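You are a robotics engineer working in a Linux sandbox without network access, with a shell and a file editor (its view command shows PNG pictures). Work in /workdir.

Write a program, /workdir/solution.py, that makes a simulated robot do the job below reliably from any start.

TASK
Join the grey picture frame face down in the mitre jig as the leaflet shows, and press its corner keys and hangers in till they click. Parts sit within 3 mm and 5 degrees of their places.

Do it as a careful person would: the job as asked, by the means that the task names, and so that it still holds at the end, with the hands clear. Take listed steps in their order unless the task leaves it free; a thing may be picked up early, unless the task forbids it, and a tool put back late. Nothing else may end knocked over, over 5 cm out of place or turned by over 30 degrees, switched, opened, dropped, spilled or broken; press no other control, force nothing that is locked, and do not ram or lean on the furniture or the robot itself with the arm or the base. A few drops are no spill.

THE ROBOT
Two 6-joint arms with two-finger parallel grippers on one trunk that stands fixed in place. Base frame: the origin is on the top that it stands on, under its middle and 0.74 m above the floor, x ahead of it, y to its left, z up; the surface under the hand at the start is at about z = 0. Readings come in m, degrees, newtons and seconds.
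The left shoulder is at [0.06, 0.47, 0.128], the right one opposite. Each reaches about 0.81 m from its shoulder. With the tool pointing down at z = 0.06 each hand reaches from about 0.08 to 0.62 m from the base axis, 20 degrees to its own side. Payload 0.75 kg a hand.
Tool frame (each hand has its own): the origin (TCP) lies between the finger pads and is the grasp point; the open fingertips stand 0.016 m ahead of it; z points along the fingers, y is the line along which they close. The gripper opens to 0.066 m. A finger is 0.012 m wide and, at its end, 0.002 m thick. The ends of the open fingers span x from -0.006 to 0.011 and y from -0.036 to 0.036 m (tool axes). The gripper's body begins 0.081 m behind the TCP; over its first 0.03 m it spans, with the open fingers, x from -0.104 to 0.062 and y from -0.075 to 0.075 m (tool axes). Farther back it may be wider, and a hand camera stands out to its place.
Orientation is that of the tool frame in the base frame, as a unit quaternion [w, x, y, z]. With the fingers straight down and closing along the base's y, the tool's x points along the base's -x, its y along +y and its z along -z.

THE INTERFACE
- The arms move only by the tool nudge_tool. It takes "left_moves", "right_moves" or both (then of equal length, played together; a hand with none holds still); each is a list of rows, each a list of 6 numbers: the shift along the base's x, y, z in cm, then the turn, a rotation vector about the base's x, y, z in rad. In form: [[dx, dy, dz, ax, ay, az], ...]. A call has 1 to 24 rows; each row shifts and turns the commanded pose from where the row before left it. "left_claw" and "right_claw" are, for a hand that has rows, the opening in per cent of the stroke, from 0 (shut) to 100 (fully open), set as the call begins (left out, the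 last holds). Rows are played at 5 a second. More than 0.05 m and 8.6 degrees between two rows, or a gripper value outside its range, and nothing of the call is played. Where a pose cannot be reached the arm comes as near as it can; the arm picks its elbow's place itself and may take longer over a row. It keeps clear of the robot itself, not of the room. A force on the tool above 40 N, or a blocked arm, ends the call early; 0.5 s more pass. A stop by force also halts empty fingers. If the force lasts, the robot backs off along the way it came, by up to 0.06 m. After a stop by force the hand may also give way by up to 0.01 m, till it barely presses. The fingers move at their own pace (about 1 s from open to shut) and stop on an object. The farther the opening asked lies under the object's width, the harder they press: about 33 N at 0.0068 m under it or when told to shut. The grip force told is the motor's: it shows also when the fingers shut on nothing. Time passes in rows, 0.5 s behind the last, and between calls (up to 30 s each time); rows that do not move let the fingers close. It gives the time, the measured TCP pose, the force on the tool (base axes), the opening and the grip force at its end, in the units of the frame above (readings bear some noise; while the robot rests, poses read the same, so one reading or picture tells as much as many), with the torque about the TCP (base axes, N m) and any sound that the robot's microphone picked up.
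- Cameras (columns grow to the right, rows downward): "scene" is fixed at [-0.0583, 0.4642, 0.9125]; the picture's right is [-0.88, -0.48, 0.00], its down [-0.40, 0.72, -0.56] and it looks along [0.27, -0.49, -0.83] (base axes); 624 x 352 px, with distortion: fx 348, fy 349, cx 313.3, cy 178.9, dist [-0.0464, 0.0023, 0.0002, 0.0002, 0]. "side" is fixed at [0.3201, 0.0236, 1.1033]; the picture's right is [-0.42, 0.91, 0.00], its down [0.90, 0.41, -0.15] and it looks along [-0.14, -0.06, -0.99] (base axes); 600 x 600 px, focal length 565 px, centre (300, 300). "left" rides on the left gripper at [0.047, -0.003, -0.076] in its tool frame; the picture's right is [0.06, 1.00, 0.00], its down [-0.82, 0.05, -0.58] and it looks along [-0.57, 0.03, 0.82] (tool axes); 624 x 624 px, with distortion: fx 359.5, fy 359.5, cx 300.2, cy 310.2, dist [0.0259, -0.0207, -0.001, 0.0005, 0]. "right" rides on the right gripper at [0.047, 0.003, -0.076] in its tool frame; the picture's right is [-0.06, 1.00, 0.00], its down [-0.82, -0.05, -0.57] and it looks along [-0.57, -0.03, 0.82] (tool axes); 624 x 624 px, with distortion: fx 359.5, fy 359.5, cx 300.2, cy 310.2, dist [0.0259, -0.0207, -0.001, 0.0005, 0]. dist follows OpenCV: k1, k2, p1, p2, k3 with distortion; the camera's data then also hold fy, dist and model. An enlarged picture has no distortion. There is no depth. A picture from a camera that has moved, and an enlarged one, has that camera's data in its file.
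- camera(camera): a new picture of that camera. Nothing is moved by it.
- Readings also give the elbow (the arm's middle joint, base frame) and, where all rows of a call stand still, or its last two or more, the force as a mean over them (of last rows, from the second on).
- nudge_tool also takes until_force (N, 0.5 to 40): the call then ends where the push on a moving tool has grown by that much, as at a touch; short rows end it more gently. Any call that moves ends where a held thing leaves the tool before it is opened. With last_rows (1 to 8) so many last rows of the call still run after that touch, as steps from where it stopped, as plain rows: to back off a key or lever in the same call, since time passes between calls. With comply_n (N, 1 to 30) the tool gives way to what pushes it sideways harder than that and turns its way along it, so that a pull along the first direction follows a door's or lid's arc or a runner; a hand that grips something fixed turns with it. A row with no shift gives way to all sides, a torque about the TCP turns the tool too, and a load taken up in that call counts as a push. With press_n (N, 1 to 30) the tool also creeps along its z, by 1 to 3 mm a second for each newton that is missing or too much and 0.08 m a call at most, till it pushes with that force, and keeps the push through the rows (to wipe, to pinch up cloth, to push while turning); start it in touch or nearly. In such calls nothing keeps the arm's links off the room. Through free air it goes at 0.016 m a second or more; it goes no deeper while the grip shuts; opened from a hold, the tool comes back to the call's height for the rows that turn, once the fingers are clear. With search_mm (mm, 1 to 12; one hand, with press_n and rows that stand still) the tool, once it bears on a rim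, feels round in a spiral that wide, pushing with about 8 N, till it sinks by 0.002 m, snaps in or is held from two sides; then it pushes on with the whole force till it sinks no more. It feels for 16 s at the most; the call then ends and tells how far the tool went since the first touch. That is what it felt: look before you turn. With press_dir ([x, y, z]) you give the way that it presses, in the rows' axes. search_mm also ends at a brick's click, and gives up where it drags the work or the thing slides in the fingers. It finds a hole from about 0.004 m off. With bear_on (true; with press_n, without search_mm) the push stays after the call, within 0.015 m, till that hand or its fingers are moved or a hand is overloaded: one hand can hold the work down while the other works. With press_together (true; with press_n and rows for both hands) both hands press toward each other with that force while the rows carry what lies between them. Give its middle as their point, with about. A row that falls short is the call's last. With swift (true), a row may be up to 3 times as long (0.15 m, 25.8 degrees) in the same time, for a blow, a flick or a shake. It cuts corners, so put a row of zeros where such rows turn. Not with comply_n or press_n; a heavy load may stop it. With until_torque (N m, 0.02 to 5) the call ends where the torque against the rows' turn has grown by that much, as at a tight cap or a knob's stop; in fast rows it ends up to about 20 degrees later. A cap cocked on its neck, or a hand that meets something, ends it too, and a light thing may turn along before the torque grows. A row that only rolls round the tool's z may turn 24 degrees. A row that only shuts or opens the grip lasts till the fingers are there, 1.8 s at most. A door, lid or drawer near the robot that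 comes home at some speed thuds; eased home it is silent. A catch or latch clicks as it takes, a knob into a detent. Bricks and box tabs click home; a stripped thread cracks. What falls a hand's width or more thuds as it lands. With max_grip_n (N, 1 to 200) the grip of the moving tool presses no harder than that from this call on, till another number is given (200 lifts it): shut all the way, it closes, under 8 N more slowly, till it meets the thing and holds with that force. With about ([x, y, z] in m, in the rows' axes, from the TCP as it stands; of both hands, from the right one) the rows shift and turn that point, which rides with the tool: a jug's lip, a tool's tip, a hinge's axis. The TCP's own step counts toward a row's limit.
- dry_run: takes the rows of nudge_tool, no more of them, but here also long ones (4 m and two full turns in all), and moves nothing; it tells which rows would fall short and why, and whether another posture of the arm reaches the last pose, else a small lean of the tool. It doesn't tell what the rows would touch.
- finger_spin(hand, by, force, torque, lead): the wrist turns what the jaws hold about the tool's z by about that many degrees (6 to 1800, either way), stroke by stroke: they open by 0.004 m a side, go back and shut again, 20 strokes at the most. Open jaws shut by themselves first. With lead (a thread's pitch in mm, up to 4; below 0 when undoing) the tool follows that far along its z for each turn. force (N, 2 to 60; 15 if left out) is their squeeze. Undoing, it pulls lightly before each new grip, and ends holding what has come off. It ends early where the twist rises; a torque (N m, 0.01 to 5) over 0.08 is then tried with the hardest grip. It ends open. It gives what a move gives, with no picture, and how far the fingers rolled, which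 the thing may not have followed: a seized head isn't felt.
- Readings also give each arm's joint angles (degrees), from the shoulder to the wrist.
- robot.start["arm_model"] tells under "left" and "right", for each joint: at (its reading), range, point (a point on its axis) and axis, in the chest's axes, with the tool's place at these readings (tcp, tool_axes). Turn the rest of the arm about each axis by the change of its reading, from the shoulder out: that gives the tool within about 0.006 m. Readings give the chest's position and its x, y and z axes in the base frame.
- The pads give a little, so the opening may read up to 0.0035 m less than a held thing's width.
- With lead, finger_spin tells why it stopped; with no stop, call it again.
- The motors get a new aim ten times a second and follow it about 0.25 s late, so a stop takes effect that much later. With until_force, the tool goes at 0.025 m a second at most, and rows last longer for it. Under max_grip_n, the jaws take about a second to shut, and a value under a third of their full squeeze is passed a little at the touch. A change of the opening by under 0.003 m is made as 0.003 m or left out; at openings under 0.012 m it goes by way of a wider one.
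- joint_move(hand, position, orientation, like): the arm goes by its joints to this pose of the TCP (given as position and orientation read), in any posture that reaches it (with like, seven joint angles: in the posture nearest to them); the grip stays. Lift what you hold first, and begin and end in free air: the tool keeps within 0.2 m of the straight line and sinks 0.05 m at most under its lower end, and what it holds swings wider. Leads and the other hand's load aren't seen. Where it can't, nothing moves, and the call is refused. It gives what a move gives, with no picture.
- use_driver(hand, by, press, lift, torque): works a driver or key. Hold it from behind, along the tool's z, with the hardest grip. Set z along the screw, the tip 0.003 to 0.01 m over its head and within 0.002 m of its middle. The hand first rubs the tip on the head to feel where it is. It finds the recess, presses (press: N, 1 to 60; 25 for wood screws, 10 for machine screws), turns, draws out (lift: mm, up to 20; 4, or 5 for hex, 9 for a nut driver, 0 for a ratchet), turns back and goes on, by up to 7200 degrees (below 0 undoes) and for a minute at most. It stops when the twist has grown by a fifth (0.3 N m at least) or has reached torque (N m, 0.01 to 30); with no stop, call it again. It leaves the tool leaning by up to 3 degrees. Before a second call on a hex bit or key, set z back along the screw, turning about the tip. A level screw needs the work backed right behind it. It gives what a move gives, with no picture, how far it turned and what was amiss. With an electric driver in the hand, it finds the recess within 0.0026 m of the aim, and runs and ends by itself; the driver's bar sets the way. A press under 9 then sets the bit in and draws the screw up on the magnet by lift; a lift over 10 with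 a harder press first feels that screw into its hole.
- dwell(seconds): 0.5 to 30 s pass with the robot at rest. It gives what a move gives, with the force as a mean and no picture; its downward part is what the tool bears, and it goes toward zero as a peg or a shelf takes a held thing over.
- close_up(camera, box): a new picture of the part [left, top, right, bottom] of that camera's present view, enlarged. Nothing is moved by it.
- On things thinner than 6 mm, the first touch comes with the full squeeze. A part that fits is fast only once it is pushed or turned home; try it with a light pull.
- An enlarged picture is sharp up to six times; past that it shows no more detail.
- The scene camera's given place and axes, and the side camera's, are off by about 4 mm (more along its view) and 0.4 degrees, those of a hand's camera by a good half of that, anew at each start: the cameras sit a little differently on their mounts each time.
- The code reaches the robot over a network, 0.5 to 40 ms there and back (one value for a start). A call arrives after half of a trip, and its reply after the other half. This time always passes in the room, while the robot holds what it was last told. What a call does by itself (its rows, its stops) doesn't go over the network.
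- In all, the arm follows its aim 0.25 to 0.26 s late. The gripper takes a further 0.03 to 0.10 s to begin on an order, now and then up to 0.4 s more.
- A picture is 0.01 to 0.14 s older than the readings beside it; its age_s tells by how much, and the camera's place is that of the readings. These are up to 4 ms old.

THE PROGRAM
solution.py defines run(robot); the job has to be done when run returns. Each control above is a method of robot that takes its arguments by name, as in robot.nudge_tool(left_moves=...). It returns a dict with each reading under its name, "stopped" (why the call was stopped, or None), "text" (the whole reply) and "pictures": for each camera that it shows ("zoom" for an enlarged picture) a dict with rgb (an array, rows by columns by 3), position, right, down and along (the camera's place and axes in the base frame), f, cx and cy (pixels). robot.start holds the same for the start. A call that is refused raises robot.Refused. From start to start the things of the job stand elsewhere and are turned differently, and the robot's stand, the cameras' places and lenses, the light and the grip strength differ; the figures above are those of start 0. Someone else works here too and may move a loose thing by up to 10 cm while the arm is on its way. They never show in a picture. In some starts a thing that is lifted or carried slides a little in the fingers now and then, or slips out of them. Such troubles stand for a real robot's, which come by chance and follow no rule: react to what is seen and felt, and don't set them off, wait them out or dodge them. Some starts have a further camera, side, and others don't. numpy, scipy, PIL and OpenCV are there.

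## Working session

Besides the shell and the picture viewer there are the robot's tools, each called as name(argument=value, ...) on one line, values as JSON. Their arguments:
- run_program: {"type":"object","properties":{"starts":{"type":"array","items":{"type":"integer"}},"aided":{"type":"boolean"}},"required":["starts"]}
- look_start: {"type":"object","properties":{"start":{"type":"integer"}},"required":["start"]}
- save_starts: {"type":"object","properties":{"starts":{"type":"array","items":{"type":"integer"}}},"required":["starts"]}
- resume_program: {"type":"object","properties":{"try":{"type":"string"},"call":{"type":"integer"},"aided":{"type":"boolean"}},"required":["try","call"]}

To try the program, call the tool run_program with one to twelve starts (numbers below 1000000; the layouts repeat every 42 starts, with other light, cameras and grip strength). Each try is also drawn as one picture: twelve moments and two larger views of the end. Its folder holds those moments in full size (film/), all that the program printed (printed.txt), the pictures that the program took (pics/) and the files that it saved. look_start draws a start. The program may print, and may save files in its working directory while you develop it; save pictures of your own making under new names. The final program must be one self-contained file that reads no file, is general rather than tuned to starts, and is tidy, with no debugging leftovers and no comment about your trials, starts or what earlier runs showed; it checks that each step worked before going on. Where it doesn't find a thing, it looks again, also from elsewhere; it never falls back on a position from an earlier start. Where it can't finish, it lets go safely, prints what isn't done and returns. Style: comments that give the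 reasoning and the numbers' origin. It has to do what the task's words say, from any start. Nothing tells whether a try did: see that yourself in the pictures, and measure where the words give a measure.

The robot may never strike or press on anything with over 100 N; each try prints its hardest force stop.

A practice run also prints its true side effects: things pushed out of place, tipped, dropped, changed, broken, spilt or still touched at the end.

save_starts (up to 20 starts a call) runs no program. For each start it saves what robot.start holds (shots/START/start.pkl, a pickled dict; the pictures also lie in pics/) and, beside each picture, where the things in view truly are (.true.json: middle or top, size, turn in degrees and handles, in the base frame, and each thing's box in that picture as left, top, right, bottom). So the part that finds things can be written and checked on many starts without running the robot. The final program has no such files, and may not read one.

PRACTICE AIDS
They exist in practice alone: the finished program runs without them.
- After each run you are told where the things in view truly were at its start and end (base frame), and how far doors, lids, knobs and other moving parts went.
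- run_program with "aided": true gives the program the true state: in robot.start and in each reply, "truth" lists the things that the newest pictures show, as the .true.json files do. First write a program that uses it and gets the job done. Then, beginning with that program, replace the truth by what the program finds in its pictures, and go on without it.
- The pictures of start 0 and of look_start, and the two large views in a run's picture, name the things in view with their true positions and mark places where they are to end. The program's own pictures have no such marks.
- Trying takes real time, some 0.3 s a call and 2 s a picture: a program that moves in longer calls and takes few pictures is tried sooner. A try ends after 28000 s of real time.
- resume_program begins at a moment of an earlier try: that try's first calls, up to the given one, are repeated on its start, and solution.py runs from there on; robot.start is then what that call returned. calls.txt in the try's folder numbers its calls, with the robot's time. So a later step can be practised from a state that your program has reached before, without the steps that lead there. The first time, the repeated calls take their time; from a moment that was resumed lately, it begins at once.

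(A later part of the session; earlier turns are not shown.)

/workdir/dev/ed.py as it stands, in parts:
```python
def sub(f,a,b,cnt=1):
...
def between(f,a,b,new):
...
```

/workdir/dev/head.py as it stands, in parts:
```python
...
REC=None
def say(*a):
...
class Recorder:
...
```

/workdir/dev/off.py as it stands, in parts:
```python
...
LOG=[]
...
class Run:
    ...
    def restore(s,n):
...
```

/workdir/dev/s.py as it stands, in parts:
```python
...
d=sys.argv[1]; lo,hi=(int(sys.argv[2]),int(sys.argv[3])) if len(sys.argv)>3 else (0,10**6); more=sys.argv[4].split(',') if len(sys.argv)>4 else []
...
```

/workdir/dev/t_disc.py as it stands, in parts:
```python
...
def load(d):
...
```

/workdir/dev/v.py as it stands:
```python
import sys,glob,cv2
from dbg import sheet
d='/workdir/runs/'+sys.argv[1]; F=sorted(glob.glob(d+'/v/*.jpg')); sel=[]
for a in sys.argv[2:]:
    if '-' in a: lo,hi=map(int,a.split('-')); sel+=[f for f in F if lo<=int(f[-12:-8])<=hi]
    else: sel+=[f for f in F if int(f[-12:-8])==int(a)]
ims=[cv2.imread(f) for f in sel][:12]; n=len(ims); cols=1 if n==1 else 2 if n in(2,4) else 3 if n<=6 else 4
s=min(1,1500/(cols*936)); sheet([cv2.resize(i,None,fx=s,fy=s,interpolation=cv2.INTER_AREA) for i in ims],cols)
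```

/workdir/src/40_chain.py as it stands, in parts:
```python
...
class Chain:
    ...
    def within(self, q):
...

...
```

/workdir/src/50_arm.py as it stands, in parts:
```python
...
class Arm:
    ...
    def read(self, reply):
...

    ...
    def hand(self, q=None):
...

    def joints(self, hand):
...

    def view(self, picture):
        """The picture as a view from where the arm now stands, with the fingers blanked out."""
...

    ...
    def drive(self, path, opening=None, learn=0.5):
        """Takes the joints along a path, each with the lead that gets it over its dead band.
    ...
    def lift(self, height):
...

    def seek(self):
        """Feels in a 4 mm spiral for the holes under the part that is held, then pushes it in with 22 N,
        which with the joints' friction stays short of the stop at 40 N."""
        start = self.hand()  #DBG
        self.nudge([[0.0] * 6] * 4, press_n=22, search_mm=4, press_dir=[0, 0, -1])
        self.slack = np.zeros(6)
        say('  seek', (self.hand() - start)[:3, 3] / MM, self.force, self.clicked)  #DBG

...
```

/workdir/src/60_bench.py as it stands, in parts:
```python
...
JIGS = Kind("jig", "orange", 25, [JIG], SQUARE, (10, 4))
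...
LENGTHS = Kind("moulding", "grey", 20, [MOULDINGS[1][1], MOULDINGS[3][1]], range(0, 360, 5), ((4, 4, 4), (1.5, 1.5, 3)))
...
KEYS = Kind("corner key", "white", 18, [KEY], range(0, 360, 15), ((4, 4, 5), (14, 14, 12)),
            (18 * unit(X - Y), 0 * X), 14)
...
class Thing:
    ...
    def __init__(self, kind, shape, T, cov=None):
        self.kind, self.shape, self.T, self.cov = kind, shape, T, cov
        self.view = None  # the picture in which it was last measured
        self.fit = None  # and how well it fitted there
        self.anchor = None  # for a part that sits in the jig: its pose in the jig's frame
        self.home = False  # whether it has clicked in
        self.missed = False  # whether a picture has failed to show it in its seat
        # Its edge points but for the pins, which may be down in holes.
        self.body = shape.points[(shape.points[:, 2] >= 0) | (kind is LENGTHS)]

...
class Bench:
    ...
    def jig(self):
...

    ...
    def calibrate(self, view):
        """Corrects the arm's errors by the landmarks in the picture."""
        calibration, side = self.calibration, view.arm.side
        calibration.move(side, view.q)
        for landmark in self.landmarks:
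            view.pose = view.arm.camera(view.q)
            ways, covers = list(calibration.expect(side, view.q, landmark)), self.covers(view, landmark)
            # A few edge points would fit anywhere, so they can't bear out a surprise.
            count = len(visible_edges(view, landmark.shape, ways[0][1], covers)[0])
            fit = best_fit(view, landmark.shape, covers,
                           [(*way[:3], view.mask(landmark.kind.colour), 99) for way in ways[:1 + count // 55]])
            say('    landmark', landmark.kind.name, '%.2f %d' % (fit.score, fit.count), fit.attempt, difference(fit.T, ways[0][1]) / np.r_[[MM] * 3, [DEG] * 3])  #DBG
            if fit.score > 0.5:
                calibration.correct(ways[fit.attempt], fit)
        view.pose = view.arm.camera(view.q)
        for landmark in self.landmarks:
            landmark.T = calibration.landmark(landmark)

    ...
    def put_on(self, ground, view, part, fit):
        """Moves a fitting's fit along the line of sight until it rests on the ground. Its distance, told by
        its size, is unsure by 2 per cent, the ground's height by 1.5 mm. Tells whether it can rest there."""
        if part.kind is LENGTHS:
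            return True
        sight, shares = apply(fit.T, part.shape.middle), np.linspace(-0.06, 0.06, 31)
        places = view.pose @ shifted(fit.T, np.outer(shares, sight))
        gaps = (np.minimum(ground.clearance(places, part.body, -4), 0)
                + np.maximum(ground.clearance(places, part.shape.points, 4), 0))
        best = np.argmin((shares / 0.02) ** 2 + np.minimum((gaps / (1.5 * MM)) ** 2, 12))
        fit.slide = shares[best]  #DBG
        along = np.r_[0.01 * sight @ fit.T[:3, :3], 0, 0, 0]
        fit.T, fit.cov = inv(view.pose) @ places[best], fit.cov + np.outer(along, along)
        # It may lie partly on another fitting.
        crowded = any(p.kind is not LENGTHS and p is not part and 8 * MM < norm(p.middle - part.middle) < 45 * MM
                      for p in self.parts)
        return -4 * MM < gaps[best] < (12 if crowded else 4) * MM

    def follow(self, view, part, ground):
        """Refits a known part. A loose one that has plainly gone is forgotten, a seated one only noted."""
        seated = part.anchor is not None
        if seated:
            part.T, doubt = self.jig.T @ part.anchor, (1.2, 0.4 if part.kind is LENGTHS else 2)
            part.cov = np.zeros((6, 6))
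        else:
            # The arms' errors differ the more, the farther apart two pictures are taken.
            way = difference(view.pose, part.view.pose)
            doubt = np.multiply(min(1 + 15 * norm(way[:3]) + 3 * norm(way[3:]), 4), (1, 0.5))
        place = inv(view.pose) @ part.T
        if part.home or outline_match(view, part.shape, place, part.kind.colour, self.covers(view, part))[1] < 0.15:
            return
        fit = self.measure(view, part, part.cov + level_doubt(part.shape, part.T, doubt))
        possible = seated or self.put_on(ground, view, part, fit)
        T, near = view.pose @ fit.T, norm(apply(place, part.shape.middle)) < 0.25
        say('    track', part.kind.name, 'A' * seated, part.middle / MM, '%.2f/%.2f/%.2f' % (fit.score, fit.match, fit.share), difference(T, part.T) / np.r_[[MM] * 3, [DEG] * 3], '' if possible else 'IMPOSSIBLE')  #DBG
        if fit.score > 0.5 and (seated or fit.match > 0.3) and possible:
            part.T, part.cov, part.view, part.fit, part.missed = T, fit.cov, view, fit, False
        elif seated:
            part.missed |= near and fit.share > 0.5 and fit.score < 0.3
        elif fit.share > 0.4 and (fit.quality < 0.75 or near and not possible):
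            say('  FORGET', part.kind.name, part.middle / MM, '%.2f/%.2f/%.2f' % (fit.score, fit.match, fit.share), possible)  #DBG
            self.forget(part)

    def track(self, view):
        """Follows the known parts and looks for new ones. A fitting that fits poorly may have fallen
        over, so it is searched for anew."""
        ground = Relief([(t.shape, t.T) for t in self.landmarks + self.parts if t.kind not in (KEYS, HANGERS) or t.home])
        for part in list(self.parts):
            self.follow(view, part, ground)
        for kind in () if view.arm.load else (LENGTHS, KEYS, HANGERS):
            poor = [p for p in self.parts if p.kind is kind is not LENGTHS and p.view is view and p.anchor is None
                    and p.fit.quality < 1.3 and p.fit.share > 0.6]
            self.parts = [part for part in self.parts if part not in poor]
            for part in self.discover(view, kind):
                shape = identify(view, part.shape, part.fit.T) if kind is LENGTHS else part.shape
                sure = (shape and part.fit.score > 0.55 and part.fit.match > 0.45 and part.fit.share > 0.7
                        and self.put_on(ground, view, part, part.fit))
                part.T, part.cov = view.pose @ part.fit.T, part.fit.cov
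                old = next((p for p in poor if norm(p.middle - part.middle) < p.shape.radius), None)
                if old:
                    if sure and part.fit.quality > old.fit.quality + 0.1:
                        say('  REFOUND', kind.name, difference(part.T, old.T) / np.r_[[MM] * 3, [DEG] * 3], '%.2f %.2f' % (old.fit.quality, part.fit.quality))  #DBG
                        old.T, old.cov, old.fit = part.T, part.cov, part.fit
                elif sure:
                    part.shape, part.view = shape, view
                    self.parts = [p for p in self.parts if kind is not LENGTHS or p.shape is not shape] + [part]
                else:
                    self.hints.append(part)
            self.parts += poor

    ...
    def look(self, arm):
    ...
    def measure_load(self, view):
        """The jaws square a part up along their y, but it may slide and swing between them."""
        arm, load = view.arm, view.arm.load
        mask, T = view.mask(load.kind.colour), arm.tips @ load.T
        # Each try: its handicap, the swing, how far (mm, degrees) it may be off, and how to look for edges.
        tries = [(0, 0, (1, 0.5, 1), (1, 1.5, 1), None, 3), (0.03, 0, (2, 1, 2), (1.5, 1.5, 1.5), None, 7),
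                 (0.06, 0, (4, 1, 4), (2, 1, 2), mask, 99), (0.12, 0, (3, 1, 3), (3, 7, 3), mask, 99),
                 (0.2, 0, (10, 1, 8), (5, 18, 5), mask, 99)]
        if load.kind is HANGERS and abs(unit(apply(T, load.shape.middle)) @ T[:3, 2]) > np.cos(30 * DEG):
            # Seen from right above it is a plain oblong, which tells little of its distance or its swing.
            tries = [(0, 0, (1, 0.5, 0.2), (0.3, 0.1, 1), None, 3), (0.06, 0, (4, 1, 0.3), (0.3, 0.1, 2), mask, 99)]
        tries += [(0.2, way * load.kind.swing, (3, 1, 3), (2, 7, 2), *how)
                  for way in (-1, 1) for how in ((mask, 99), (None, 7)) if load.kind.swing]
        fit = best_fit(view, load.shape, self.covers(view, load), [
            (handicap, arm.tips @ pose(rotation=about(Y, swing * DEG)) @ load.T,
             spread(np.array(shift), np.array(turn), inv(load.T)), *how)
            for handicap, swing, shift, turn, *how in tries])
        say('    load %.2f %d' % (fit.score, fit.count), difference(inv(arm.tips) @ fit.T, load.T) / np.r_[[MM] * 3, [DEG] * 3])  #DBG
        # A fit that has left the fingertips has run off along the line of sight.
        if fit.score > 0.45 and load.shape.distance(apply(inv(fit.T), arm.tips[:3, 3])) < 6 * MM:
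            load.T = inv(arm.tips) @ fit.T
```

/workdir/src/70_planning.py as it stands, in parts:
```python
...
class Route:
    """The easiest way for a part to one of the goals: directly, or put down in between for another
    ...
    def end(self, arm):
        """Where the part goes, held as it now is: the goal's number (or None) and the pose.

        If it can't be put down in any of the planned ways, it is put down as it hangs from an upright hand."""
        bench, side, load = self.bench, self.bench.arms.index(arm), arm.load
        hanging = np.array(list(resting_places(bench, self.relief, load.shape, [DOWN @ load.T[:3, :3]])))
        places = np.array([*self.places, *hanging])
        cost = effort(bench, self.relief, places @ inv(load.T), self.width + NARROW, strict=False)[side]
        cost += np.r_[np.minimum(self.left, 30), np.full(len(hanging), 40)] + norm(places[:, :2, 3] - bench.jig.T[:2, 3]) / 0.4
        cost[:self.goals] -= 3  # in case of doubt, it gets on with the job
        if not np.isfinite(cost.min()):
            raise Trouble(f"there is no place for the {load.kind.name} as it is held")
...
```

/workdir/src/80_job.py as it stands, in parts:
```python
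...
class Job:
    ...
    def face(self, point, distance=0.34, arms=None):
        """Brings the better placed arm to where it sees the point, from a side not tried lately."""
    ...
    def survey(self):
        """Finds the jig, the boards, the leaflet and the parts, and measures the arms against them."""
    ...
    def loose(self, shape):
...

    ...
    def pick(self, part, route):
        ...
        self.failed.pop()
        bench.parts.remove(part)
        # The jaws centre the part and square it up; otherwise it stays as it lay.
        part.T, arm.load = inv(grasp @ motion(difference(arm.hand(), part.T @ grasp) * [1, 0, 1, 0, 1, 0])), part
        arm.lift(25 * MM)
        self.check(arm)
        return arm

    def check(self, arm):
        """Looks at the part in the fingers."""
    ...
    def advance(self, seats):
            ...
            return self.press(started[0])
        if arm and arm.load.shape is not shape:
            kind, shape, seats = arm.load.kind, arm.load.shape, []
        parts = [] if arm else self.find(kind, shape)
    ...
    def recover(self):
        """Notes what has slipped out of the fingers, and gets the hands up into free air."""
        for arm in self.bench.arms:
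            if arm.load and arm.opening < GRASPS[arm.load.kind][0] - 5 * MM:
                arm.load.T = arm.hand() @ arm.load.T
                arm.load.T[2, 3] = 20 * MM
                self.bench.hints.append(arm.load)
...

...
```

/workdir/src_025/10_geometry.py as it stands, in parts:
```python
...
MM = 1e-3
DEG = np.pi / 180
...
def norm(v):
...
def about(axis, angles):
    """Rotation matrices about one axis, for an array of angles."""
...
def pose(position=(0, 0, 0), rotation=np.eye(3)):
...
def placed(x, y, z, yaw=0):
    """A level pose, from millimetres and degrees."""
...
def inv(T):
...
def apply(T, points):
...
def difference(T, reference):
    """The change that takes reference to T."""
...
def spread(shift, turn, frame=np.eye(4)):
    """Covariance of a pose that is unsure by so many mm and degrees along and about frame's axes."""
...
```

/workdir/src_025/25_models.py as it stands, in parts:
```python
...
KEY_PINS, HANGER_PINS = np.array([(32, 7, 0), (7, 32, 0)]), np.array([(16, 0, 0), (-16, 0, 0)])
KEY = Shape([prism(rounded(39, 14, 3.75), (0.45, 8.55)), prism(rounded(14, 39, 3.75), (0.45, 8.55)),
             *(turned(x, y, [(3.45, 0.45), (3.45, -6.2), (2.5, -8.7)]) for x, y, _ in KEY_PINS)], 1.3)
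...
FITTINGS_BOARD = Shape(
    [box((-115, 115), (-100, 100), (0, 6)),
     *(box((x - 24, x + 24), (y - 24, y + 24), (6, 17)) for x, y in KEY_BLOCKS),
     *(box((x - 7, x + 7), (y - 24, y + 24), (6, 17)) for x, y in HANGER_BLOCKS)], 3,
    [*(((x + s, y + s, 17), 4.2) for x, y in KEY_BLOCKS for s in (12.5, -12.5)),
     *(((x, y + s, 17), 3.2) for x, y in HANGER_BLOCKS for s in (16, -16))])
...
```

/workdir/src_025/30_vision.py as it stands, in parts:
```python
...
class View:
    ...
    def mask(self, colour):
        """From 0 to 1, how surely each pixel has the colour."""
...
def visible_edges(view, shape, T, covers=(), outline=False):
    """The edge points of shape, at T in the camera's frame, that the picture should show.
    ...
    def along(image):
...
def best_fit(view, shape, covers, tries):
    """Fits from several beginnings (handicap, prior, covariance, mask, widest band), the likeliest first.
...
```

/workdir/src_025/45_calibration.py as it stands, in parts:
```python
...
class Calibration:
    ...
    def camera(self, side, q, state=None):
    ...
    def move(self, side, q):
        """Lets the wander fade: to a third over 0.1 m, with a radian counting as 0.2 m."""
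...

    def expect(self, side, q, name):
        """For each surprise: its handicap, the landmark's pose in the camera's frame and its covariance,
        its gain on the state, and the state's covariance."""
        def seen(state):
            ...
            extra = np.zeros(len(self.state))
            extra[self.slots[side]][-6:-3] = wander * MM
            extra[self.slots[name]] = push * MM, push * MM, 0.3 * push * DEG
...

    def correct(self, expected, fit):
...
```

```bash
cd /workdir; cat > dev/t_stat.py <<'E'
import re,glob,numpy as np,sys
L=[];T=[]
for f in sorted(glob.glob('/workdir/runs/02[5-9]*/say.txt')):
    ls=open(f).read().split('\n'); last=None; tr=[]
    for l in ls:
        m=re.match(r' +load ([\d.]+) (\d+)',l)
        if m: last=float(m.group(1))
        m=re.match(r' +track moulding (A?) *\[([^\]]*)\] ([\d.]+)/(-?[\d.]+)/([\d.]+)',l)
        if m and not m.group(1): tr.append((np.array(m.group(2).split(),float),*map(float,m.groups()[2:])))
        if 'picture #' in l: pic=l.split()[1]; cur=tr; tr=[]
        m=re.match(r' +truth (LOAD)? *(\w+ \w+) moulding \[([^\]]*)\].* err \[([^\]]*)\]',l)
        if m:
            e=np.linalg.norm(np.array(m.group(4).split(),float)[:2]); c=np.array(m.group(3).split(),float)
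            if m.group(1): L.append((last,e,f[14:25],pic))
            else:
                t=[t for t in cur if np.linalg.norm(t[0]-c)<60]
                if t: t=min(t,key=lambda t:np.linalg.norm(t[0]-c)); T.append((t[1],t[2],t[3],e,f[14:25],pic))
a=np.array([x[:2] for x in L]); print('load ok',np.percentile(a[a[:,1]<8,0],[0,1,5,50]),'bad',np.percentile(a[a[:,1]>=8,0],[0,50,100]))
a=np.array([x[:4] for x in T]); ok=a[:,3]<10; q=a[:,0]+a[:,1]
print('track ok score',np.percentile(a[ok,0],[0,1,5,50]),'match',np.percentile(a[ok,1],[0,1,5,50]),'q',np.percentile(q[ok],[0,1,5,10,50]))
for t in T:
    if t[3]>=10: print(t)
E
python dev/t_stat.py; python dev/s.py 027_start14 | grep -vE "^==|pick|gripped" | cut -c1-160 | head -70
```

```text
load ok [0.76   0.7884 0.82   0.86  ] bad [0.28  0.445 0.55 ]
track ok score [0.68   0.7118 0.8    0.91  ] match [0.3  0.31 0.33 0.73] q [1.07   1.1259 1.19   1.24   1.65  ]
(0.5, 0.31, 0.85, np.float64(40.591871107402774), '027_start18', '#70')
(0.59, 0.58, 0.76, np.float64(42.84308578989146), '027_start18', '#72')
  to drilled long moulding [369.0 -78.1 34.0] [0.0 0.0 90.1] hand z [-0.0 -0.3 -1.0] x 0.3
  laid [0.5 0.5 0.4]
  released True [369.6 -78.9 24.3]
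  to plain long moulding [218.1 -79.2 34.0] [-0.0 -0.0 -90.1] hand z [0.0 -0.2 -1.0] x -0.2
  FORGET corner key [270.0 -464.4 12.9] 0.67/0.05/0.48 True
  laid [0.7 4.7 2.6]
  released True [218.4 -75.4 24.5]
  to drilled short moulding [294.1 28.1 34.0] [0.0 0.0 179.9] hand z [0.0 0.0 -1.0] x 0.0
  laid [0.8 -0.1 1.2]
  released True [294.6 27.6 23.9]
TROUBLE the moulding is not where it was
  hunt moulding [343.3 366.1 15.1] 7
  to rest [133.8 -17.2 20.0] [-0.0 -0.0 -90.0] hand z [-0.0 0.0 -1.0] x 0.0
  released False [133.5 -16.7 9.8]
  FORGET moulding [133.5 -16.7 9.8] 0.18/0.00/0.71 True
TROUBLE the moulding is not where it was
  hunt moulding [133.5 -16.7 9.8] 7
  hunt moulding [84.1 94.9 7.5] 7
  to plain short moulding [293.4 -183.5 34.0] [0.0 0.0 -0.0] hand z [-0.0 0.0 -1.0] x -0.0
  laid [2.3 1.1 1.0]
  released True [294.2 -183.5 25.3]
  FORGET corner key [180.0 -329.4 9.2] 0.15/0.08/0.43 True
  to far right corner key [378.5 -194.2 34.0] [0.0 0.0 89.9] hand z [0.1 -0.1 -1.0] x 0.1
      #183 {'heard': 'snap'} stopped in row 4 (right hand): it sank and bears again, or is held from two sides; the commanded pose is now the measured one
  seek [0.2 -0.3 -6.4] [-4.6 -4.1 -1.1] True
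  inserted [0.8 -0.3 5.6]
  confirm far right corner key True False 0.77/0.79 [1.3 0.1 1.4] True [1.3 0.1 1.5] 0.78
TROUBLE the corner key does not lie as it seemed
  to near right corner key [207.6 -193.8 34.0] [0.0 0.0 -0.0] hand z [0.0 0.0 -1.0] x 0.0
      #212 {} stopped in row 4 (right hand): it sank and bears again, or is held from two sides; the commanded pose is now the measured one
  seek [-2.1 -0.6 -11.8] [-1.0 0.3 3.4] False
  inserted [0.7 -7.8 7.7]
  confirm near right corner key False False 0.90/0.90 [1.2 1.3 0.4] True [1.2 1.6 0.4] 0.90
  press near right corner key right 4 0.1
      #224 {'heard': 'snap'} None
  confirm near right corner key True False 0.77/0.71 [2.9 -1.3 18.0] True [1.2 4.4 18.0] 0.78
  FORGET corner key [324.7 539.7 18.5] 0.31/0.28/1.00 True
TROUBLE the corner key does not lie as it seemed
  to near left corner key [207.3 37.3 34.0] [-0.0 -0.0 -90.0] hand z [-0.0 0.3 -1.0] x 0.3
      #253 {'heard': 'snap'} stopped in row 4 (right hand): it sank and bears again, or is held from two sides; the commanded pose is now the measured one
  seek [0.3 1.6 -7.4] [-1.3 -5.3 0.3] True
  inserted [0.5 -1.0 1.2]
  confirm near left corner key True False 0.96/0.96 [0.6 -1.5 0.1] True [0.5 -1.3 0.1] 0.96
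  FORGET corner key [427.3 -372.1 13.2] 0.18/0.00/0.86 False
TROUBLE the corner key is not where it was
  to far left corner key [379.4 37.2 34.0] [-0.0 -0.0 -180.0] hand z [-0.0 0.2 -1.0] x 0.2
      #289 {'heard': 'snap'} stopped in row 4 (right hand): it sank and bears again, or is held from two sides; the commanded pose is now the measured one
  seek [0.8 1.3 -8.7] [-3.8 -4.9 -0.9] True
  inserted [0.6 -0.7 3.1]
  confirm far left corner key True False 0.93/0.93 [0.3 -0.9 0.6] True [0.3 -0.5 0.7] 0.93
  FORGET corner key [314.6 -325.5 15.6] 0.15/0.00/0.42 True
  FORGET corner key [314.6 -325.5 15.6] 0.11/0.00/0.85 True
  to far hanger [372.3 -79.0 34.0] [0.0 0.0 90.0] hand z [0.8 -0.0 -0.6] x -0.8
      #315 {'heard': 'snap'} stopped in row 4 (right hand): it sank and bears again, or is held from two sides; the commanded pose is now the measured one
  seek [-0.4 1.3 -2.6] [-2.1 -3.3 1.5] True
  inserted [2.4 1.1 1.9]
  confirm far hanger True False 0.81/0.64 [3.2 0.5 0.7] True [3.2 0.5 0.8] 0.81
  to rest [293.2 -99.0 18.8] [69.3 -69.3 -69.3] hand z [-0.0 0.0 -1.0] x 0.0
  released False [292.3 -98.2 18.4]
  to left hanger [293.3 30.0 34.0] [-0.0 -0.0 -180.0] hand z [0.0 0.8 -0.6] x -0.8
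      #359 {'heard': 'snap'} stopped in row 4 (right hand): it sank and bears again, or is held from two sides; the commanded pose is now the measured one
  seek [0.4 0.5 -2.7] [-1.5 -2.1 0.6] True
  inserted [0.9 0.7 1.5]
  confirm left hanger True False 0.77/0.72 [0.9 0.2 0.4] True [0.5 0.4 0.5] 0.77
```

```bash
cd /workdir; cat runs/025*/say.txt runs/026*/say.txt runs/027_start1[4-79]/say.txt | grep "found moulding" | grep -oE "[0-9.]+/[-0-9.]+/[0-9.]+\*" | tr -d '*' | awk -F/ '$1>0.55 && $2>0.45 && $3>0.7 {print $1}' | sort -n | awk '{a[NR]=$1} END {print NR, a[1],a[2],a[3],a[4],a[5],a[int(NR/10)],a[int(NR/2)]}'; cat dev/ed.py; cat dev/off.py; python dev/s.py 027_start17 | grep -B6 -A6 -E "force|blocked" | cut -c1-170 | head -40
```

```text
69 0.64 0.66 0.71 0.72 0.74 0.74 0.85
def sub(f,a,b,cnt=1):
    s=open('/workdir/src/'+f).read(); assert s.count(a)>=1,(f,a); assert cnt==0 or s.count(a)==cnt,(f,a,s.count(a)); open('/workdir/src/'+f,'w').write(s.replace(a,b))
def between(f,a,b,new):
    s=open('/workdir/src/'+f).read(); i=s.index(a); j=s.index(b,i) if b else len(s); open('/workdir/src/'+f,'w').write(s[:i]+new+s[j:])
"""Offline bench: restore the state before a look and run the present code on the logged picture."""
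import glob,pickle,cv2,numpy as np,types,os
src=''.join(open(f).read() for f in sorted(glob.glob('/workdir/src/*.py')))
LOG=[]
def say(*a): LOG.append(' '.join(map(str,a)))
hear=stage=debug=snapshot=lambda *a:None
exec(compile(src,'src','exec'),globals())
np.set_printoptions(precision=1,suppress=True,linewidth=190,floatmode='fixed')
SH=[m[1] for m in MOULDINGS]+[KEY,HANGER,JIG,MOULDING_BOARD,FITTINGS_BOARD]; KD=[LENGTHS]*4+[KEYS,HANGERS,JIGS,BOARDS,BOARDS]
def pk(f):
    out=[]
    with open(f,'rb') as h:
        while True:
            try: out.append(pickle.load(h))
            except (EOFError,pickle.UnpicklingError): return out
class Run:
    def __init__(s,name):
        s.name=name; d='/workdir/runs/'+name; s.L=pk(d+'/log.pkl'); s.snaps={x['n']:x for x in pk(d+'/snap.pkl')}; s.start=s.L[0][2]
    def picture(s,n):
        p=dict(next(iter(s.L[n][2]['pictures'].values()))); p['rgb']=cv2.imdecode(p['rgb'],1); return p
    def truth(s,n):
        while not s.L[n][2].get('truth'): n-=1
        return s.L[n][2]['truth']
    def restore(s,n):
        x=s.snaps[n]; b=Bench(s); b.picture=lambda arm:s.picture(n)
        def th(d):
            t=Thing(KD[d['shape']],SH[d['shape']],d['T'],d['cov']); t.anchor=d['anchor']; t.view=d['vpose'] is not None and types.SimpleNamespace(pose=d['vpose']); return t
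        b.landmarks=[th(d) for d in x['landmarks']]; b.parts=[th(d) for d in x['parts']]; c=b.calibration
        for t in b.landmarks: c.add(t,t.T)
        c.state,c.cov,c.doubt,c.seen_from=x['state'].copy(),x['cov'].copy(),x['doubt'],dict(x['seen']); b.fixed[1:]=[(LEAFLET,T) for T in x['leaf']]
        arm=next(a for a in b.arms if a.side==x['side']); arm.q,arm.opening,arm.tips,arm.table=x['q'],x['opening'],x['tips'],x['table']
        arm.load=x['load'] and th(x['load']); return b,arm
    def nearest(s,n,b,thing,T):
        """true thing nearest to pose T, and the error in the jig's frame (mm), yaw error, tilt and true tilt"""
        jig=[t for t in s.start['truth'] if t['name']=='mitre jig'][0]; J=placed(*(np.array(jig['centre'][:2])*1000),0,jig['yaw']+90); T=J@inv(b.jig.T)@T
        m=apply(T,thing.shape.middle); c=[u for u in s.truth(n) if u['name'].endswith(thing.kind.name)]
        if not c: return None
        u=min(c,key=lambda u:norm(m-u['centre']))
        return u,(m-u['centre'])/MM,(np.degrees(np.arctan2(T[1,0],T[0,0]))-u['yaw']+90)%180-90,np.degrees(np.arccos(np.clip(T[2,2],-1,1)))
def crop(view,shape,Ts,size=300,mask=None,gain=1.5,label=''):
    c=view.project(apply(Ts[0],shape.middle)); r=max(shape.radius*view.f/apply(Ts[0],shape.middle)[2]*1.25,30); k=size/2/r
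    M=np.array([[k,0,size/2-k*c[0]],[0,k,size/2-k*c[1]]])
    im=np.clip(view.rgb[:,:,::-1]*gain,0,255).astype('u1') if mask is None else np.repeat((mask*200*np.maximum(view.valid,.4)).astype('u1')[...,None],3,2)
    im=cv2.warpAffine(im,M,(size,size),flags=cv2.INTER_CUBIC)
    for T,col in zip(Ts,[(0,255,0),(255,0,255),(255,255,0)]):
        for u in visible_edges(view,shape,T)[1]@M[:,:2].T+M[:,2]: cv2.circle(im,(int(round(u[0]*16)),int(round(u[1]*16))),10,col,-1,cv2.LINE_AA,4)
    cv2.putText(im,label,(2,14),0,0.45,(0,255,255),1); return im
from dbg import sheet
  confirm near left corner key True False 0.97/0.97 [0.5 -0.8 0.4] True [0.5 -0.9 0.4] 0.97
== stage #241 t=357 wall 460 ['far left corner key']
  pick corner key [221.5 -426.4 10.7] cost 3.6 1 8 0
  pick corner key [221.7 -428.3 10.4] cost 2.3 1 8 0
  gripped 12.7
  to far left corner key [376.7 83.5 34.0] [-0.0 -0.0 -180.0] hand z [0.5 -0.0 -0.9] x 0.5
      #262 {} stopped in row 4 (right hand): the force on the tool passed its limit at 40 N (the readings are from after the stop); the commanded pose is now the measured
  seek [0.1 1.0 -6.7] [6.9 21.6 6.2] False
  inserted [0.5 2.5 0.8]
  confirm far left corner key False False 0.94/0.92 [0.2 1.1 0.8] True [0.1 1.4 0.7] 0.94
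== stage #267 t=399 wall 527 ['far left corner key']
  press far left corner key left 5 0.2
      #277 {'heard': 'snap'} None
```

```bash
cd /workdir/dev; cat > p1.py <<'E'
from ed import *
sub('60_bench.py','''        possible = seated or self.put_on(ground, view, part, fit)
''','''        # A moulding that has been pushed along its length still fits by half.
        possible = seated or (fit.score > 0.64 if part.kind is LENGTHS else self.put_on(ground, view, part, fit))
''')
sub('60_bench.py','''        if part.kind is LENGTHS:
            return True
        sight,''','''        sight,''')
sub('60_bench.py','''                        and self.put_on(ground, view, part, part.fit))''','''                        and (kind is LENGTHS or self.put_on(ground, view, part, part.fit)))''')
sub('60_bench.py','''                  for way in (-1, 1) for how in ((mask, 99), (None, 7)) if load.kind.swing]
        fit = best_fit(view, load.shape, self.covers(view, load), [
            (handicap, arm.tips @ pose(rotation=about(Y, swing * DEG)) @ load.T,
             spread(np.array(shift), np.array(turn), inv(load.T)), *how)
            for handicap, swing, shift, turn, *how in tries])
''','''                  for way in (-1, 1) for how in ((mask, 99), (None, 7)) if load.kind.swing]
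        tries = [(handicap, arm.tips @ pose(rotation=about(Y, swing * DEG)) @ load.T,
                  spread(np.array(shift), np.array(turn), inv(load.T)), *how) for handicap, swing, shift, turn, *how in tries]
        tries += [(0.2, T @ placed(slide, 0, 0), spread(np.array([10, 1, 2]), 2), mask, 99)
                  for slide in (-20, 20, -40, 40, -60, 60) if load.kind is LENGTHS]
        fit = best_fit(view, load.shape, self.covers(view, load), tries)
''')
between('60_bench.py','''        calibration.move(side, view.q)
''','''        view.pose = view.arm.camera(view.q)
        for landmark in self.landmarks:
            landmark.T''','''        calibration.move(side, view.q)
        fixed = False
        for landmark in self.landmarks:
            view.pose = view.arm.camera(view.q)
            ways, covers = list(calibration.expect(side, view.q, landmark, fixed)), self.covers(view, landmark)
            # One side of a board or one stop would fit anywhere, so it can't bear out a surprise.
            count, enough = len(visible_edges(view, landmark.shape, ways[0][1], covers)[0]), 55 if landmark.kind is JIGS else 120
            fit = best_fit(view, landmark.shape, covers,
                           [(*way[:3], view.mask(landmark.kind.colour), 99) for way in ways[:1 + count // enough]])
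            say('    landmark', landmark.kind.name, '%.2f %d' % (fit.score, fit.count), fit.attempt, difference(fit.T, ways[0][1]) / np.r_[[MM] * 3, [DEG] * 3])  #DBG
            if fit.score > 0.5 and fit.count >= 0.8 * enough * fit.attempt:
                calibration.correct(ways[fit.attempt], fit)
                fixed |= fit.score > 0.65 and fit.count >= enough
''')
sub('45_calibration.py','''    def expect(self, side, q, name):
        """For each surprise: its handicap, the landmark's pose in the camera's frame and its covariance,
        its gain on the state, and the state's covariance."""''','''    def expect(self, side, q, name, fixed):
        """For each surprise: its handicap, the landmark's pose in the camera's frame and its covariance,
        its gain on the state, and the state's covariance. A camera that another landmark has just fixed
        is not to blame for a surprise."""''')
sub('45_calibration.py','= wander * MM','= 0 if fixed else wander * MM')
# setbacks
sub('60_bench.py','''        self.missed = False''','''        self.setbacks = 0  # since it was picked up
        self.missed = False''')
sub('80_job.py','''        bench.parts.remove(part)
        # The jaws centre''','''        bench.parts.remove(part)
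        part.setbacks = 0
        # The jaws centre''')
sub('80_job.py','''        if arm and arm.load.shape is not shape:
''','''        # What isn't wanted now is put down, and so is what keeps failing: it may be held other than it seems.
        if arm and (arm.load.shape is not shape or arm.load.setbacks >= 2):
''')
sub('80_job.py','''        for arm in self.bench.arms:
            if arm.load and arm.opening <''','''        for arm in self.bench.arms:
            if arm.load:
                arm.load.setbacks += 1
            if arm.load and arm.opening <''')
E
python p1.py; cat > t1.py <<'E'
from off import *
r=Run('027_start18')
for n in 70,72,77,81,90:
    b,arm=r.restore(n); LOG.clear(); b.look(arm); print(n,*[l for l in LOG if any(k in l for k in('load','moulding','FORGET'))],sep='\n')
r=Run('027_start15')
for n in 40,53:
    b,arm=r.restore(n); LOG.clear(); b.look(arm); print(n,*[l for l in LOG if 'landmark' in l],sep='\n')
E
python t1.py
```

```text
70
    track moulding  [273.2 193.6  15.0] 0.50/0.31/0.85 [ 6.6 14.4  2.1 -0.4  0.0 -0.3] IMPOSSIBLE
  FORGET moulding [273.2 193.6  15.0] 0.50/0.31/0.85 False
    found moulding [318.6 201.0  16.4] 0.90/0.72/1.00* 0.78/0.46/0.67 0.57/0.05/1.00 0.35/0.51/0.76
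72
    track moulding  [281.9 206.7  17.2] 0.59/0.58/0.76 [-2.3  0.2 -1.3  0.1 -0.1  0.1] IMPOSSIBLE
  FORGET moulding [281.9 206.7  17.2] 0.59/0.58/0.76 False
    found moulding [318.6 200.9  16.0] 0.92/0.74/0.99* 0.82/0.70/0.70 0.46/0.55/0.71 0.48/0.33/0.95
77
    load 0.90 270 [39.5  0.2  0.4 -0.5 -0.2  0.0]
81
    load 0.87 266 [39.1 -0.0  0.3 -0.5  0.1 -0.0]
90
    load 0.88 267 [ 36.8  -0.3   7.7   0.7 -10.1  -0.2]
40
    landmark jig 0.84 142 0 [-0.1 -0.0  0.2 -0.1 -0.0 -0.1]
    landmark board 0.70 58 0 [-0.1  0.5 -0.1  0.2  0.0  0.1]
    landmark board 0.00 0 0 [0.0 0.0 0.0 0.0 0.0 0.0]
53
    landmark jig 0.83 155 0 [ 0.6 -0.3  1.0 -0.1  0.0  0.0]
    landmark board 0.73 60 0 [ 0.0  0.5 -0.7  0.2 -0.0  0.1]
    landmark board 0.00 0 0 [0.0 0.0 0.0 0.0 0.0 0.0]
```

```bash
cd /workdir/dev; cat > p2.py <<'E'
from ed import *
sub('80_job.py','''        # What isn't wanted now is put down, and so is what keeps failing: it may be held other than it seems.
        if arm and (arm.load.shape is not shape or arm.load.setbacks >= 2):
''','''        if arm and arm.load.shape is not shape:
''')
sub('70_planning.py','''        cost[:self.goals] -= 3  # in case of doubt, it gets on with the job
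''','''        # In case of doubt it gets on with the job; but a part that keeps failing may be held other than it seems.
        cost[:self.goals] += -3 if load.setbacks < 2 else np.inf
''')
E
python p2.py; cd ..; python build.py e_job; python dev/s.py 022_start2 160 230 truth,picture,load,landmark,settle | grep -v "0.00 0 0" | cut -c1-170 | head -60; ls shots | head -50 | tr '\n' ' '
```

```text
1866 lines
    picture #163 left tips [206.8 67.6 262.9]
  pick moulding [211.2 68.0 25.9] cost 1.2 0 24 0
    landmark jig 0.72 145 [0.4 0.7 -0.3 0.1 0.0 -0.1]
    landmark board 0.77 606 [0.4 -0.4 -0.8 0.0 -0.1 0.1]
    landmark board 0.00 0 [0.0 0.0 0.0 0.0 0.0 0.0]
    picture #165 left tips [212.7 46.6 64.4]
      truth plain long moulding [213.0 70.0 24.0] -90.0 0 err [0.6 1.2 -0.2] dyaw 0.2 tilt 1.3
== stage #165 t=243 wall 275 ['near right corner key', 'far right corner key', 'far left corner key', 'near left corner key']
  press far right corner key right 5 0.5
    landmark jig 0.81 165 [0.1 -0.3 0.9 -0.1 -0.1 -0.1]
    landmark board 0.84 133 [-0.1 -0.2 -0.7 -0.1 0.0 0.0]
    landmark board 0.00 0 [0.0 0.0 0.0 0.0 0.0 0.0]
    picture #168 right tips [355.1 -26.8 71.9]
      truth corner key [356.0 -26.0 39.0] 90.0 1 err [0.7 0.1 -0.2] dyaw 0.1 tilt 1.1
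      settle x1 [0.0 -1.0 22.1 -0.5 0.5 -1.3] -> [0.1 0.4 -0.9 -0.1 -0.2 -0.1] 0.5 [12.7 18.6 -2.2]
      #174 {'heard': 'snap'} None
    landmark jig 0.77 154 [-0.1 -0.1 0.9 -0.1 -0.1 0.1]
    landmark board 0.86 127 [0.3 -0.2 -0.4 -0.1 0.1 0.1]
    landmark board 0.00 0 [0.0 0.0 0.0 0.0 0.0 0.0]
    picture #177 right tips [354.4 -28.4 71.5]
      truth corner key [357.0 -26.0 35.0] 90.0 1 err [0.3 0.2 -1.0] dyaw 0.2 tilt 0.7
  pressed True False [0.3 1.8 1.6]
== stage #177 t=265 wall 296 ['near right corner key', 'far left corner key', 'near left corner key']
  pick corner key [385.6 -267.5 15.7] cost 0.3 1 5 0
    landmark jig 0.00 0 [0.0 0.0 0.0 0.0 0.0 0.0]
    landmark board 0.79 228 [-1.3 0.3 0.1 -0.1 0.0 -0.1]
    landmark board 0.00 0 [0.0 0.0 0.0 0.0 0.0 0.0]
    picture #179 right tips [389.7 -252.2 60.5]
      truth corner key [387.0 -269.0 18.0] 130.0 0 err [0.9 -0.0 -0.5] dyaw 0.5 tilt 0.1
  pick corner key [385.2 -270.6 17.5] cost -0.7 1 5 0
      settle x1 [-3.1 -3.2 21.3 0.7 -1.2 0.3] -> [-0.1 0.2 0.8 -0.0 0.2 0.3] 0.4 [2.2 0.0 5.1]
    landmark jig 0.00 0 [0.0 0.0 0.0 0.0 0.0 0.0]
    landmark board 0.81 186 [-0.5 0.3 -0.2 -0.1 -0.1 -0.1]
    landmark board 0.00 0 [0.0 0.0 0.0 0.0 0.0 0.0]
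    picture #181 right tips [389.1 -256.1 40.0]
      truth corner key [387.0 -269.0 18.0] 130.0 0 err [0.9 0.0 -0.3] dyaw 0.3 tilt 0.1
      truth bridge hanger [376.0 -197.0 11.0] 18.0 90 err [1.0 0.1 -0.0] dyaw -0.2 tilt 91.4
      settle x1 [0.1 0.1 18.8 -0.0 0.1 0.4] -> [0.4 0.1 0.0 0.1 -0.1 -0.3] 0.2 [0.8 0.5 4.8]
  gripped 12.7
    load 0.78 52 [-1.0 -0.2 -1.8 -0.3 -8.4 1.1]
    landmark jig 0.00 0 [0.0 0.0 0.0 0.0 0.0 0.0]
    landmark board 0.22 198 [0.2 -0.8 1.0 -0.1 -0.1 -0.3]
    landmark board 0.00 0 [0.0 0.0 0.0 0.0 0.0 0.0]
    picture #186 right tips [387.3 -258.4 41.2]
      truth bridge hanger [375.0 -200.0 29.0] 17.0 86 err [3.2 2.8 -8.4] dyaw 1.0 tilt 92.3
      truth LOAD corner key [384.0 -271.0 39.0] 130.0 0 err [2.9 -1.6 -0.5] dyaw 1.0 tilt 8.6
  to near right corner key [202.0 -48.0 34.0] [0.0 0.0 0.2] left 0.0 391
      #189 {} stopped in row 15 (right hand): the held thing left the tool; the commanded pose is now the measured one
TROUBLE the right arm was stopped: stopped in row 15 (right hand): the held thing left the tool; the commanded pose is now the measured one
== stage #190 t=291 wall 340 ['near right corner key', 'far left corner key', 'near left corner key']
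  pick corner key [233.5 -244.1 28.3] cost 0.3 1 5 0
    landmark jig 0.22 175 [3.6 0.4 0.6 0.0 -0.4 -0.1]
    landmark board 0.03 421 [-0.4 0.6 0.7 0.1 0.1 0.0]
    landmark board 0.00 0 [0.0 0.0 0.0 0.0 0.0 0.0]
  FORGET corner key [233.5 -244.1 28.3] 0.00/0.00/0.80
    picture #192 right tips [222.5 -252.8 72.6]
TROUBLE the corner key is not where it was
== stage #192 t=295 wall 347 ['near right corner key', 'far left corner key', 'near left corner key']
  hunt corner key [393.0 -512.9 27.2] 14
    landmark jig 0.00 50 [2.5 0.4 -0.4 -0.0 -0.1 -0.1]
0 1 10 11 12 13 14 15 16 17 18 19 2 20 21 22 23 24 25 26 27 28 29 3 30 31 32 33 34 35 36 37 38 39 4 40 41 42 43 44 45 46 47 48 49 5 50 51 52 53 
```

```bash
cd /workdir/dev; python v.py 022_start2 179 181 186 192; python - <<'E'
import json,glob
for s in range(54):
    f=glob.glob('/workdir/shots/%d/pics/*scene.true.json'%s)+glob.glob('/workdir/shots/%d/*scene.true.json'%s)
    if not f: continue
    t=json.load(open(f[0])); t=t if isinstance(t,list) else list(t.values())[0]
    if s in(2,44): print(s,[ (u['name'],u.get('centre'),u.get('yaw'),u.get('tilt')) for u in t if 'key' in u['name'] or 'fitt' in u['name']])
E
```

```text
Traceback (most recent call last):
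  File "<stdin>", line 6, in <module>
TypeError: 'float' object is not iterable
```

View /workdir/dev/m.png

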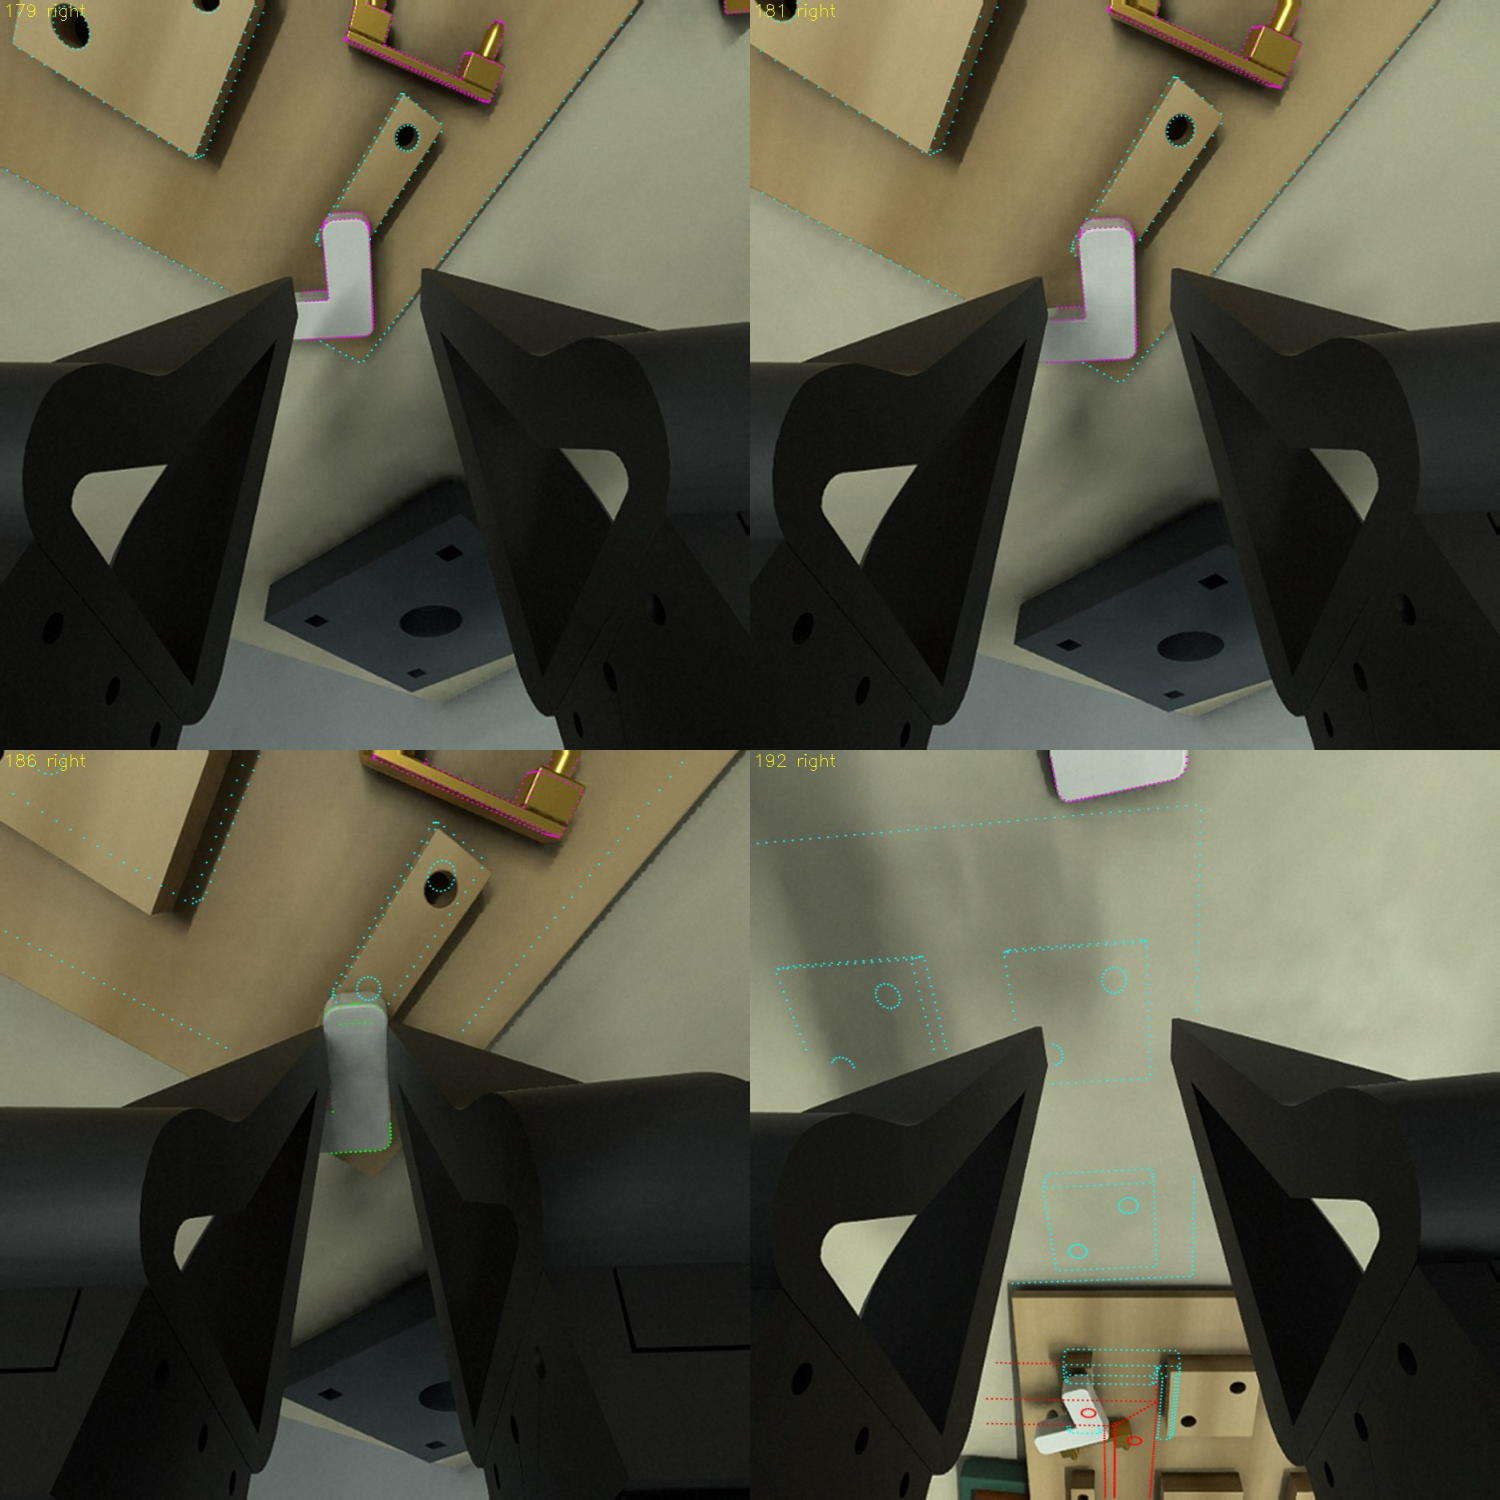

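```bash
cd /workdir/dev; cat > p3.py <<'E'
from ed import *
sub('50_arm.py','''    def seek(self):''','''    def twist(self, point, rise):
        """Turns to and fro by 30 degrees about the upright through point, rising as it goes."""
        turns = np.radians(np.tile([10, 20, 30, 20, 10, 0, -10, -20, -30, -20, -10, 0], 3))
        way = pose(point + np.outer(np.linspace(0, rise, len(turns)), Z), about(Z, turns)) @ pose(-point) @ self.hand()
        self.drive(self.chain.within(self.joints(way)))

    def seek(self):''')
sub('80_job.py','''        arm.lift(25 * MM)
        self.check(arm)
        return arm
''','''        self.work_loose(arm)
        arm.lift(25 * MM)
        self.check(arm)
        return arm

    def work_loose(self, arm):
        """A key's pin that is down in one of the board's narrow holes would lift the board along. Twisting
        takes up the friction, so that the board's weight draws it off."""
        board = next((t for t in self.bench.landmarks if t.shape is FITTINGS_BOARD), None)
        if board and arm.load.kind is KEYS:
            holes = apply(board.T, board.shape.holes[-4:])
            pins = apply(arm.hand() @ arm.load.T, KEY_PINS * MM)
            gaps = norm(holes - pins[:, None]).min(1)
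            say('  loose?', gaps / MM)  #DBG
            if gaps.min() < 4 * MM:
                for k in range(6):
                    arm.twist(pins[gaps.argmin()], 4 * MM * (k < 3))
                    self.bench.look(arm)
''')
E
python p3.py; grep -n "holes" ../src/20_shapes.py; cat > e_key.py <<'E'
def _run(robot):
    job=Job(robot); job.survey(); b=job.bench
    b.look(job.face(np.array([.385,-.27,0.02]),.28))
    part=min(job.loose(KEY),key=lambda p:norm(p.middle-[.385,-.27,.02]))
    route=Route(b,KEYS,KEY,[b.jig.T@s.places[0] for s in job.steps[4]])
    arm=job.pick(part,route)
    say([ (t['name'],t['centre'],t['tilt']) for t in REC.truth])
def run(robot):
    try: _run(Recorder(robot))
    except Exception: say(_tb.format_exc()); print(_tb.format_exc()[-600:])
E
cd ..; python build.py e_key
```

```text
10:    def __init__(self, solids, spacing, holes=(), bulk=()):
28:        self.holes = np.reshape([place for place, _ in holes], (-1, 3)) * MM
32:                for (x, y, z), radius in holes for a in np.arange(20) * np.pi / 10]
57:        """The edge points that show to the eye (or only the outline and the holes), and their way outward."""
1893 lines
```

run_program(starts=[2], aided=true)

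```text
start 2: the program ran to its end; ended at 171 s after 59 calls; force stops 0; side effects: jn key3 is still touched; picture: runs/028_start2/film.png
truly, at the start (base frame, m): plain long moulding middle [0.32, 0.345, 0.016], turned 0.0 degrees; plain short moulding middle [0.33, 0.5, 0.016], turned 151.0 degrees; drilled long moulding middle [0.32, 0.405, 0.016], turned 0.0 degrees; drilled short moulding middle [0.371, 0.262, 0.016], turned -4.0 degrees; corner key middle [0.221, -0.328, 0.009], turned 179.0 degrees; corner key middle [0.235, -0.243, 0.017], turned -86.0 degrees; corner key middle [0.308, -0.143, 0.017], turned -86.0 degrees; corner key middle [0.387, -0.269, 0.018], turned 130.0 degrees; bridge hanger middle [0.423, -0.128, 0.009], turned -16.0 degrees; bridge hanger middle [0.376, -0.197, 0.011], turned 18.0 degrees; fittings board middle [0.305, -0.201, 0.009], turned -86.0 degrees; moulding board middle [0.32, 0.375, 0.003], turned -90.0 degrees; mitre jig middle [0.29, 0.07, 0.014], turned -90.0 degrees; joining leaflet middle [0.581, 0.072, 0.133], turned -89.0 degrees; lantern plinth middle [0.562, -0.404, 0.012], turned -101.0 degrees
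truly, at the end (base frame, m): plain long moulding middle [0.32, 0.345, 0.016], turned 0.0 degrees; plain short moulding middle [0.33, 0.5, 0.016], turned 151.0 degrees; drilled long moulding middle [0.32, 0.405, 0.016], turned 0.0 degrees; drilled short moulding middle [0.371, 0.262, 0.016], turned -4.0 degrees; corner key middle [0.221, -0.328, 0.009], turned 179.0 degrees; corner key middle [0.234, -0.243, 0.017], turned -86.0 degrees; corner key middle [0.307, -0.143, 0.017], turned -86.0 degrees; corner key middle [0.386, -0.266, 0.053], turned 130.0 degrees; bridge hanger middle [0.423, -0.126, 0.009], turned -9.0 degrees; bridge hanger middle [0.375, -0.197, 0.011], turned 18.0 degrees; fittings board middle [0.304, -0.201, 0.009], turned -86.0 degrees; lantern plinth middle [0.562, -0.404, 0.012], turned -101.0 degrees; moulding board middle [0.32, 0.375, 0.003], turned -90.0 degrees; mitre jig middle [0.29, 0.07, 0.014], turned -90.0 degrees; joining leaflet middle [0.581, 0.072, 0.133], turned -89.0 degrees
```

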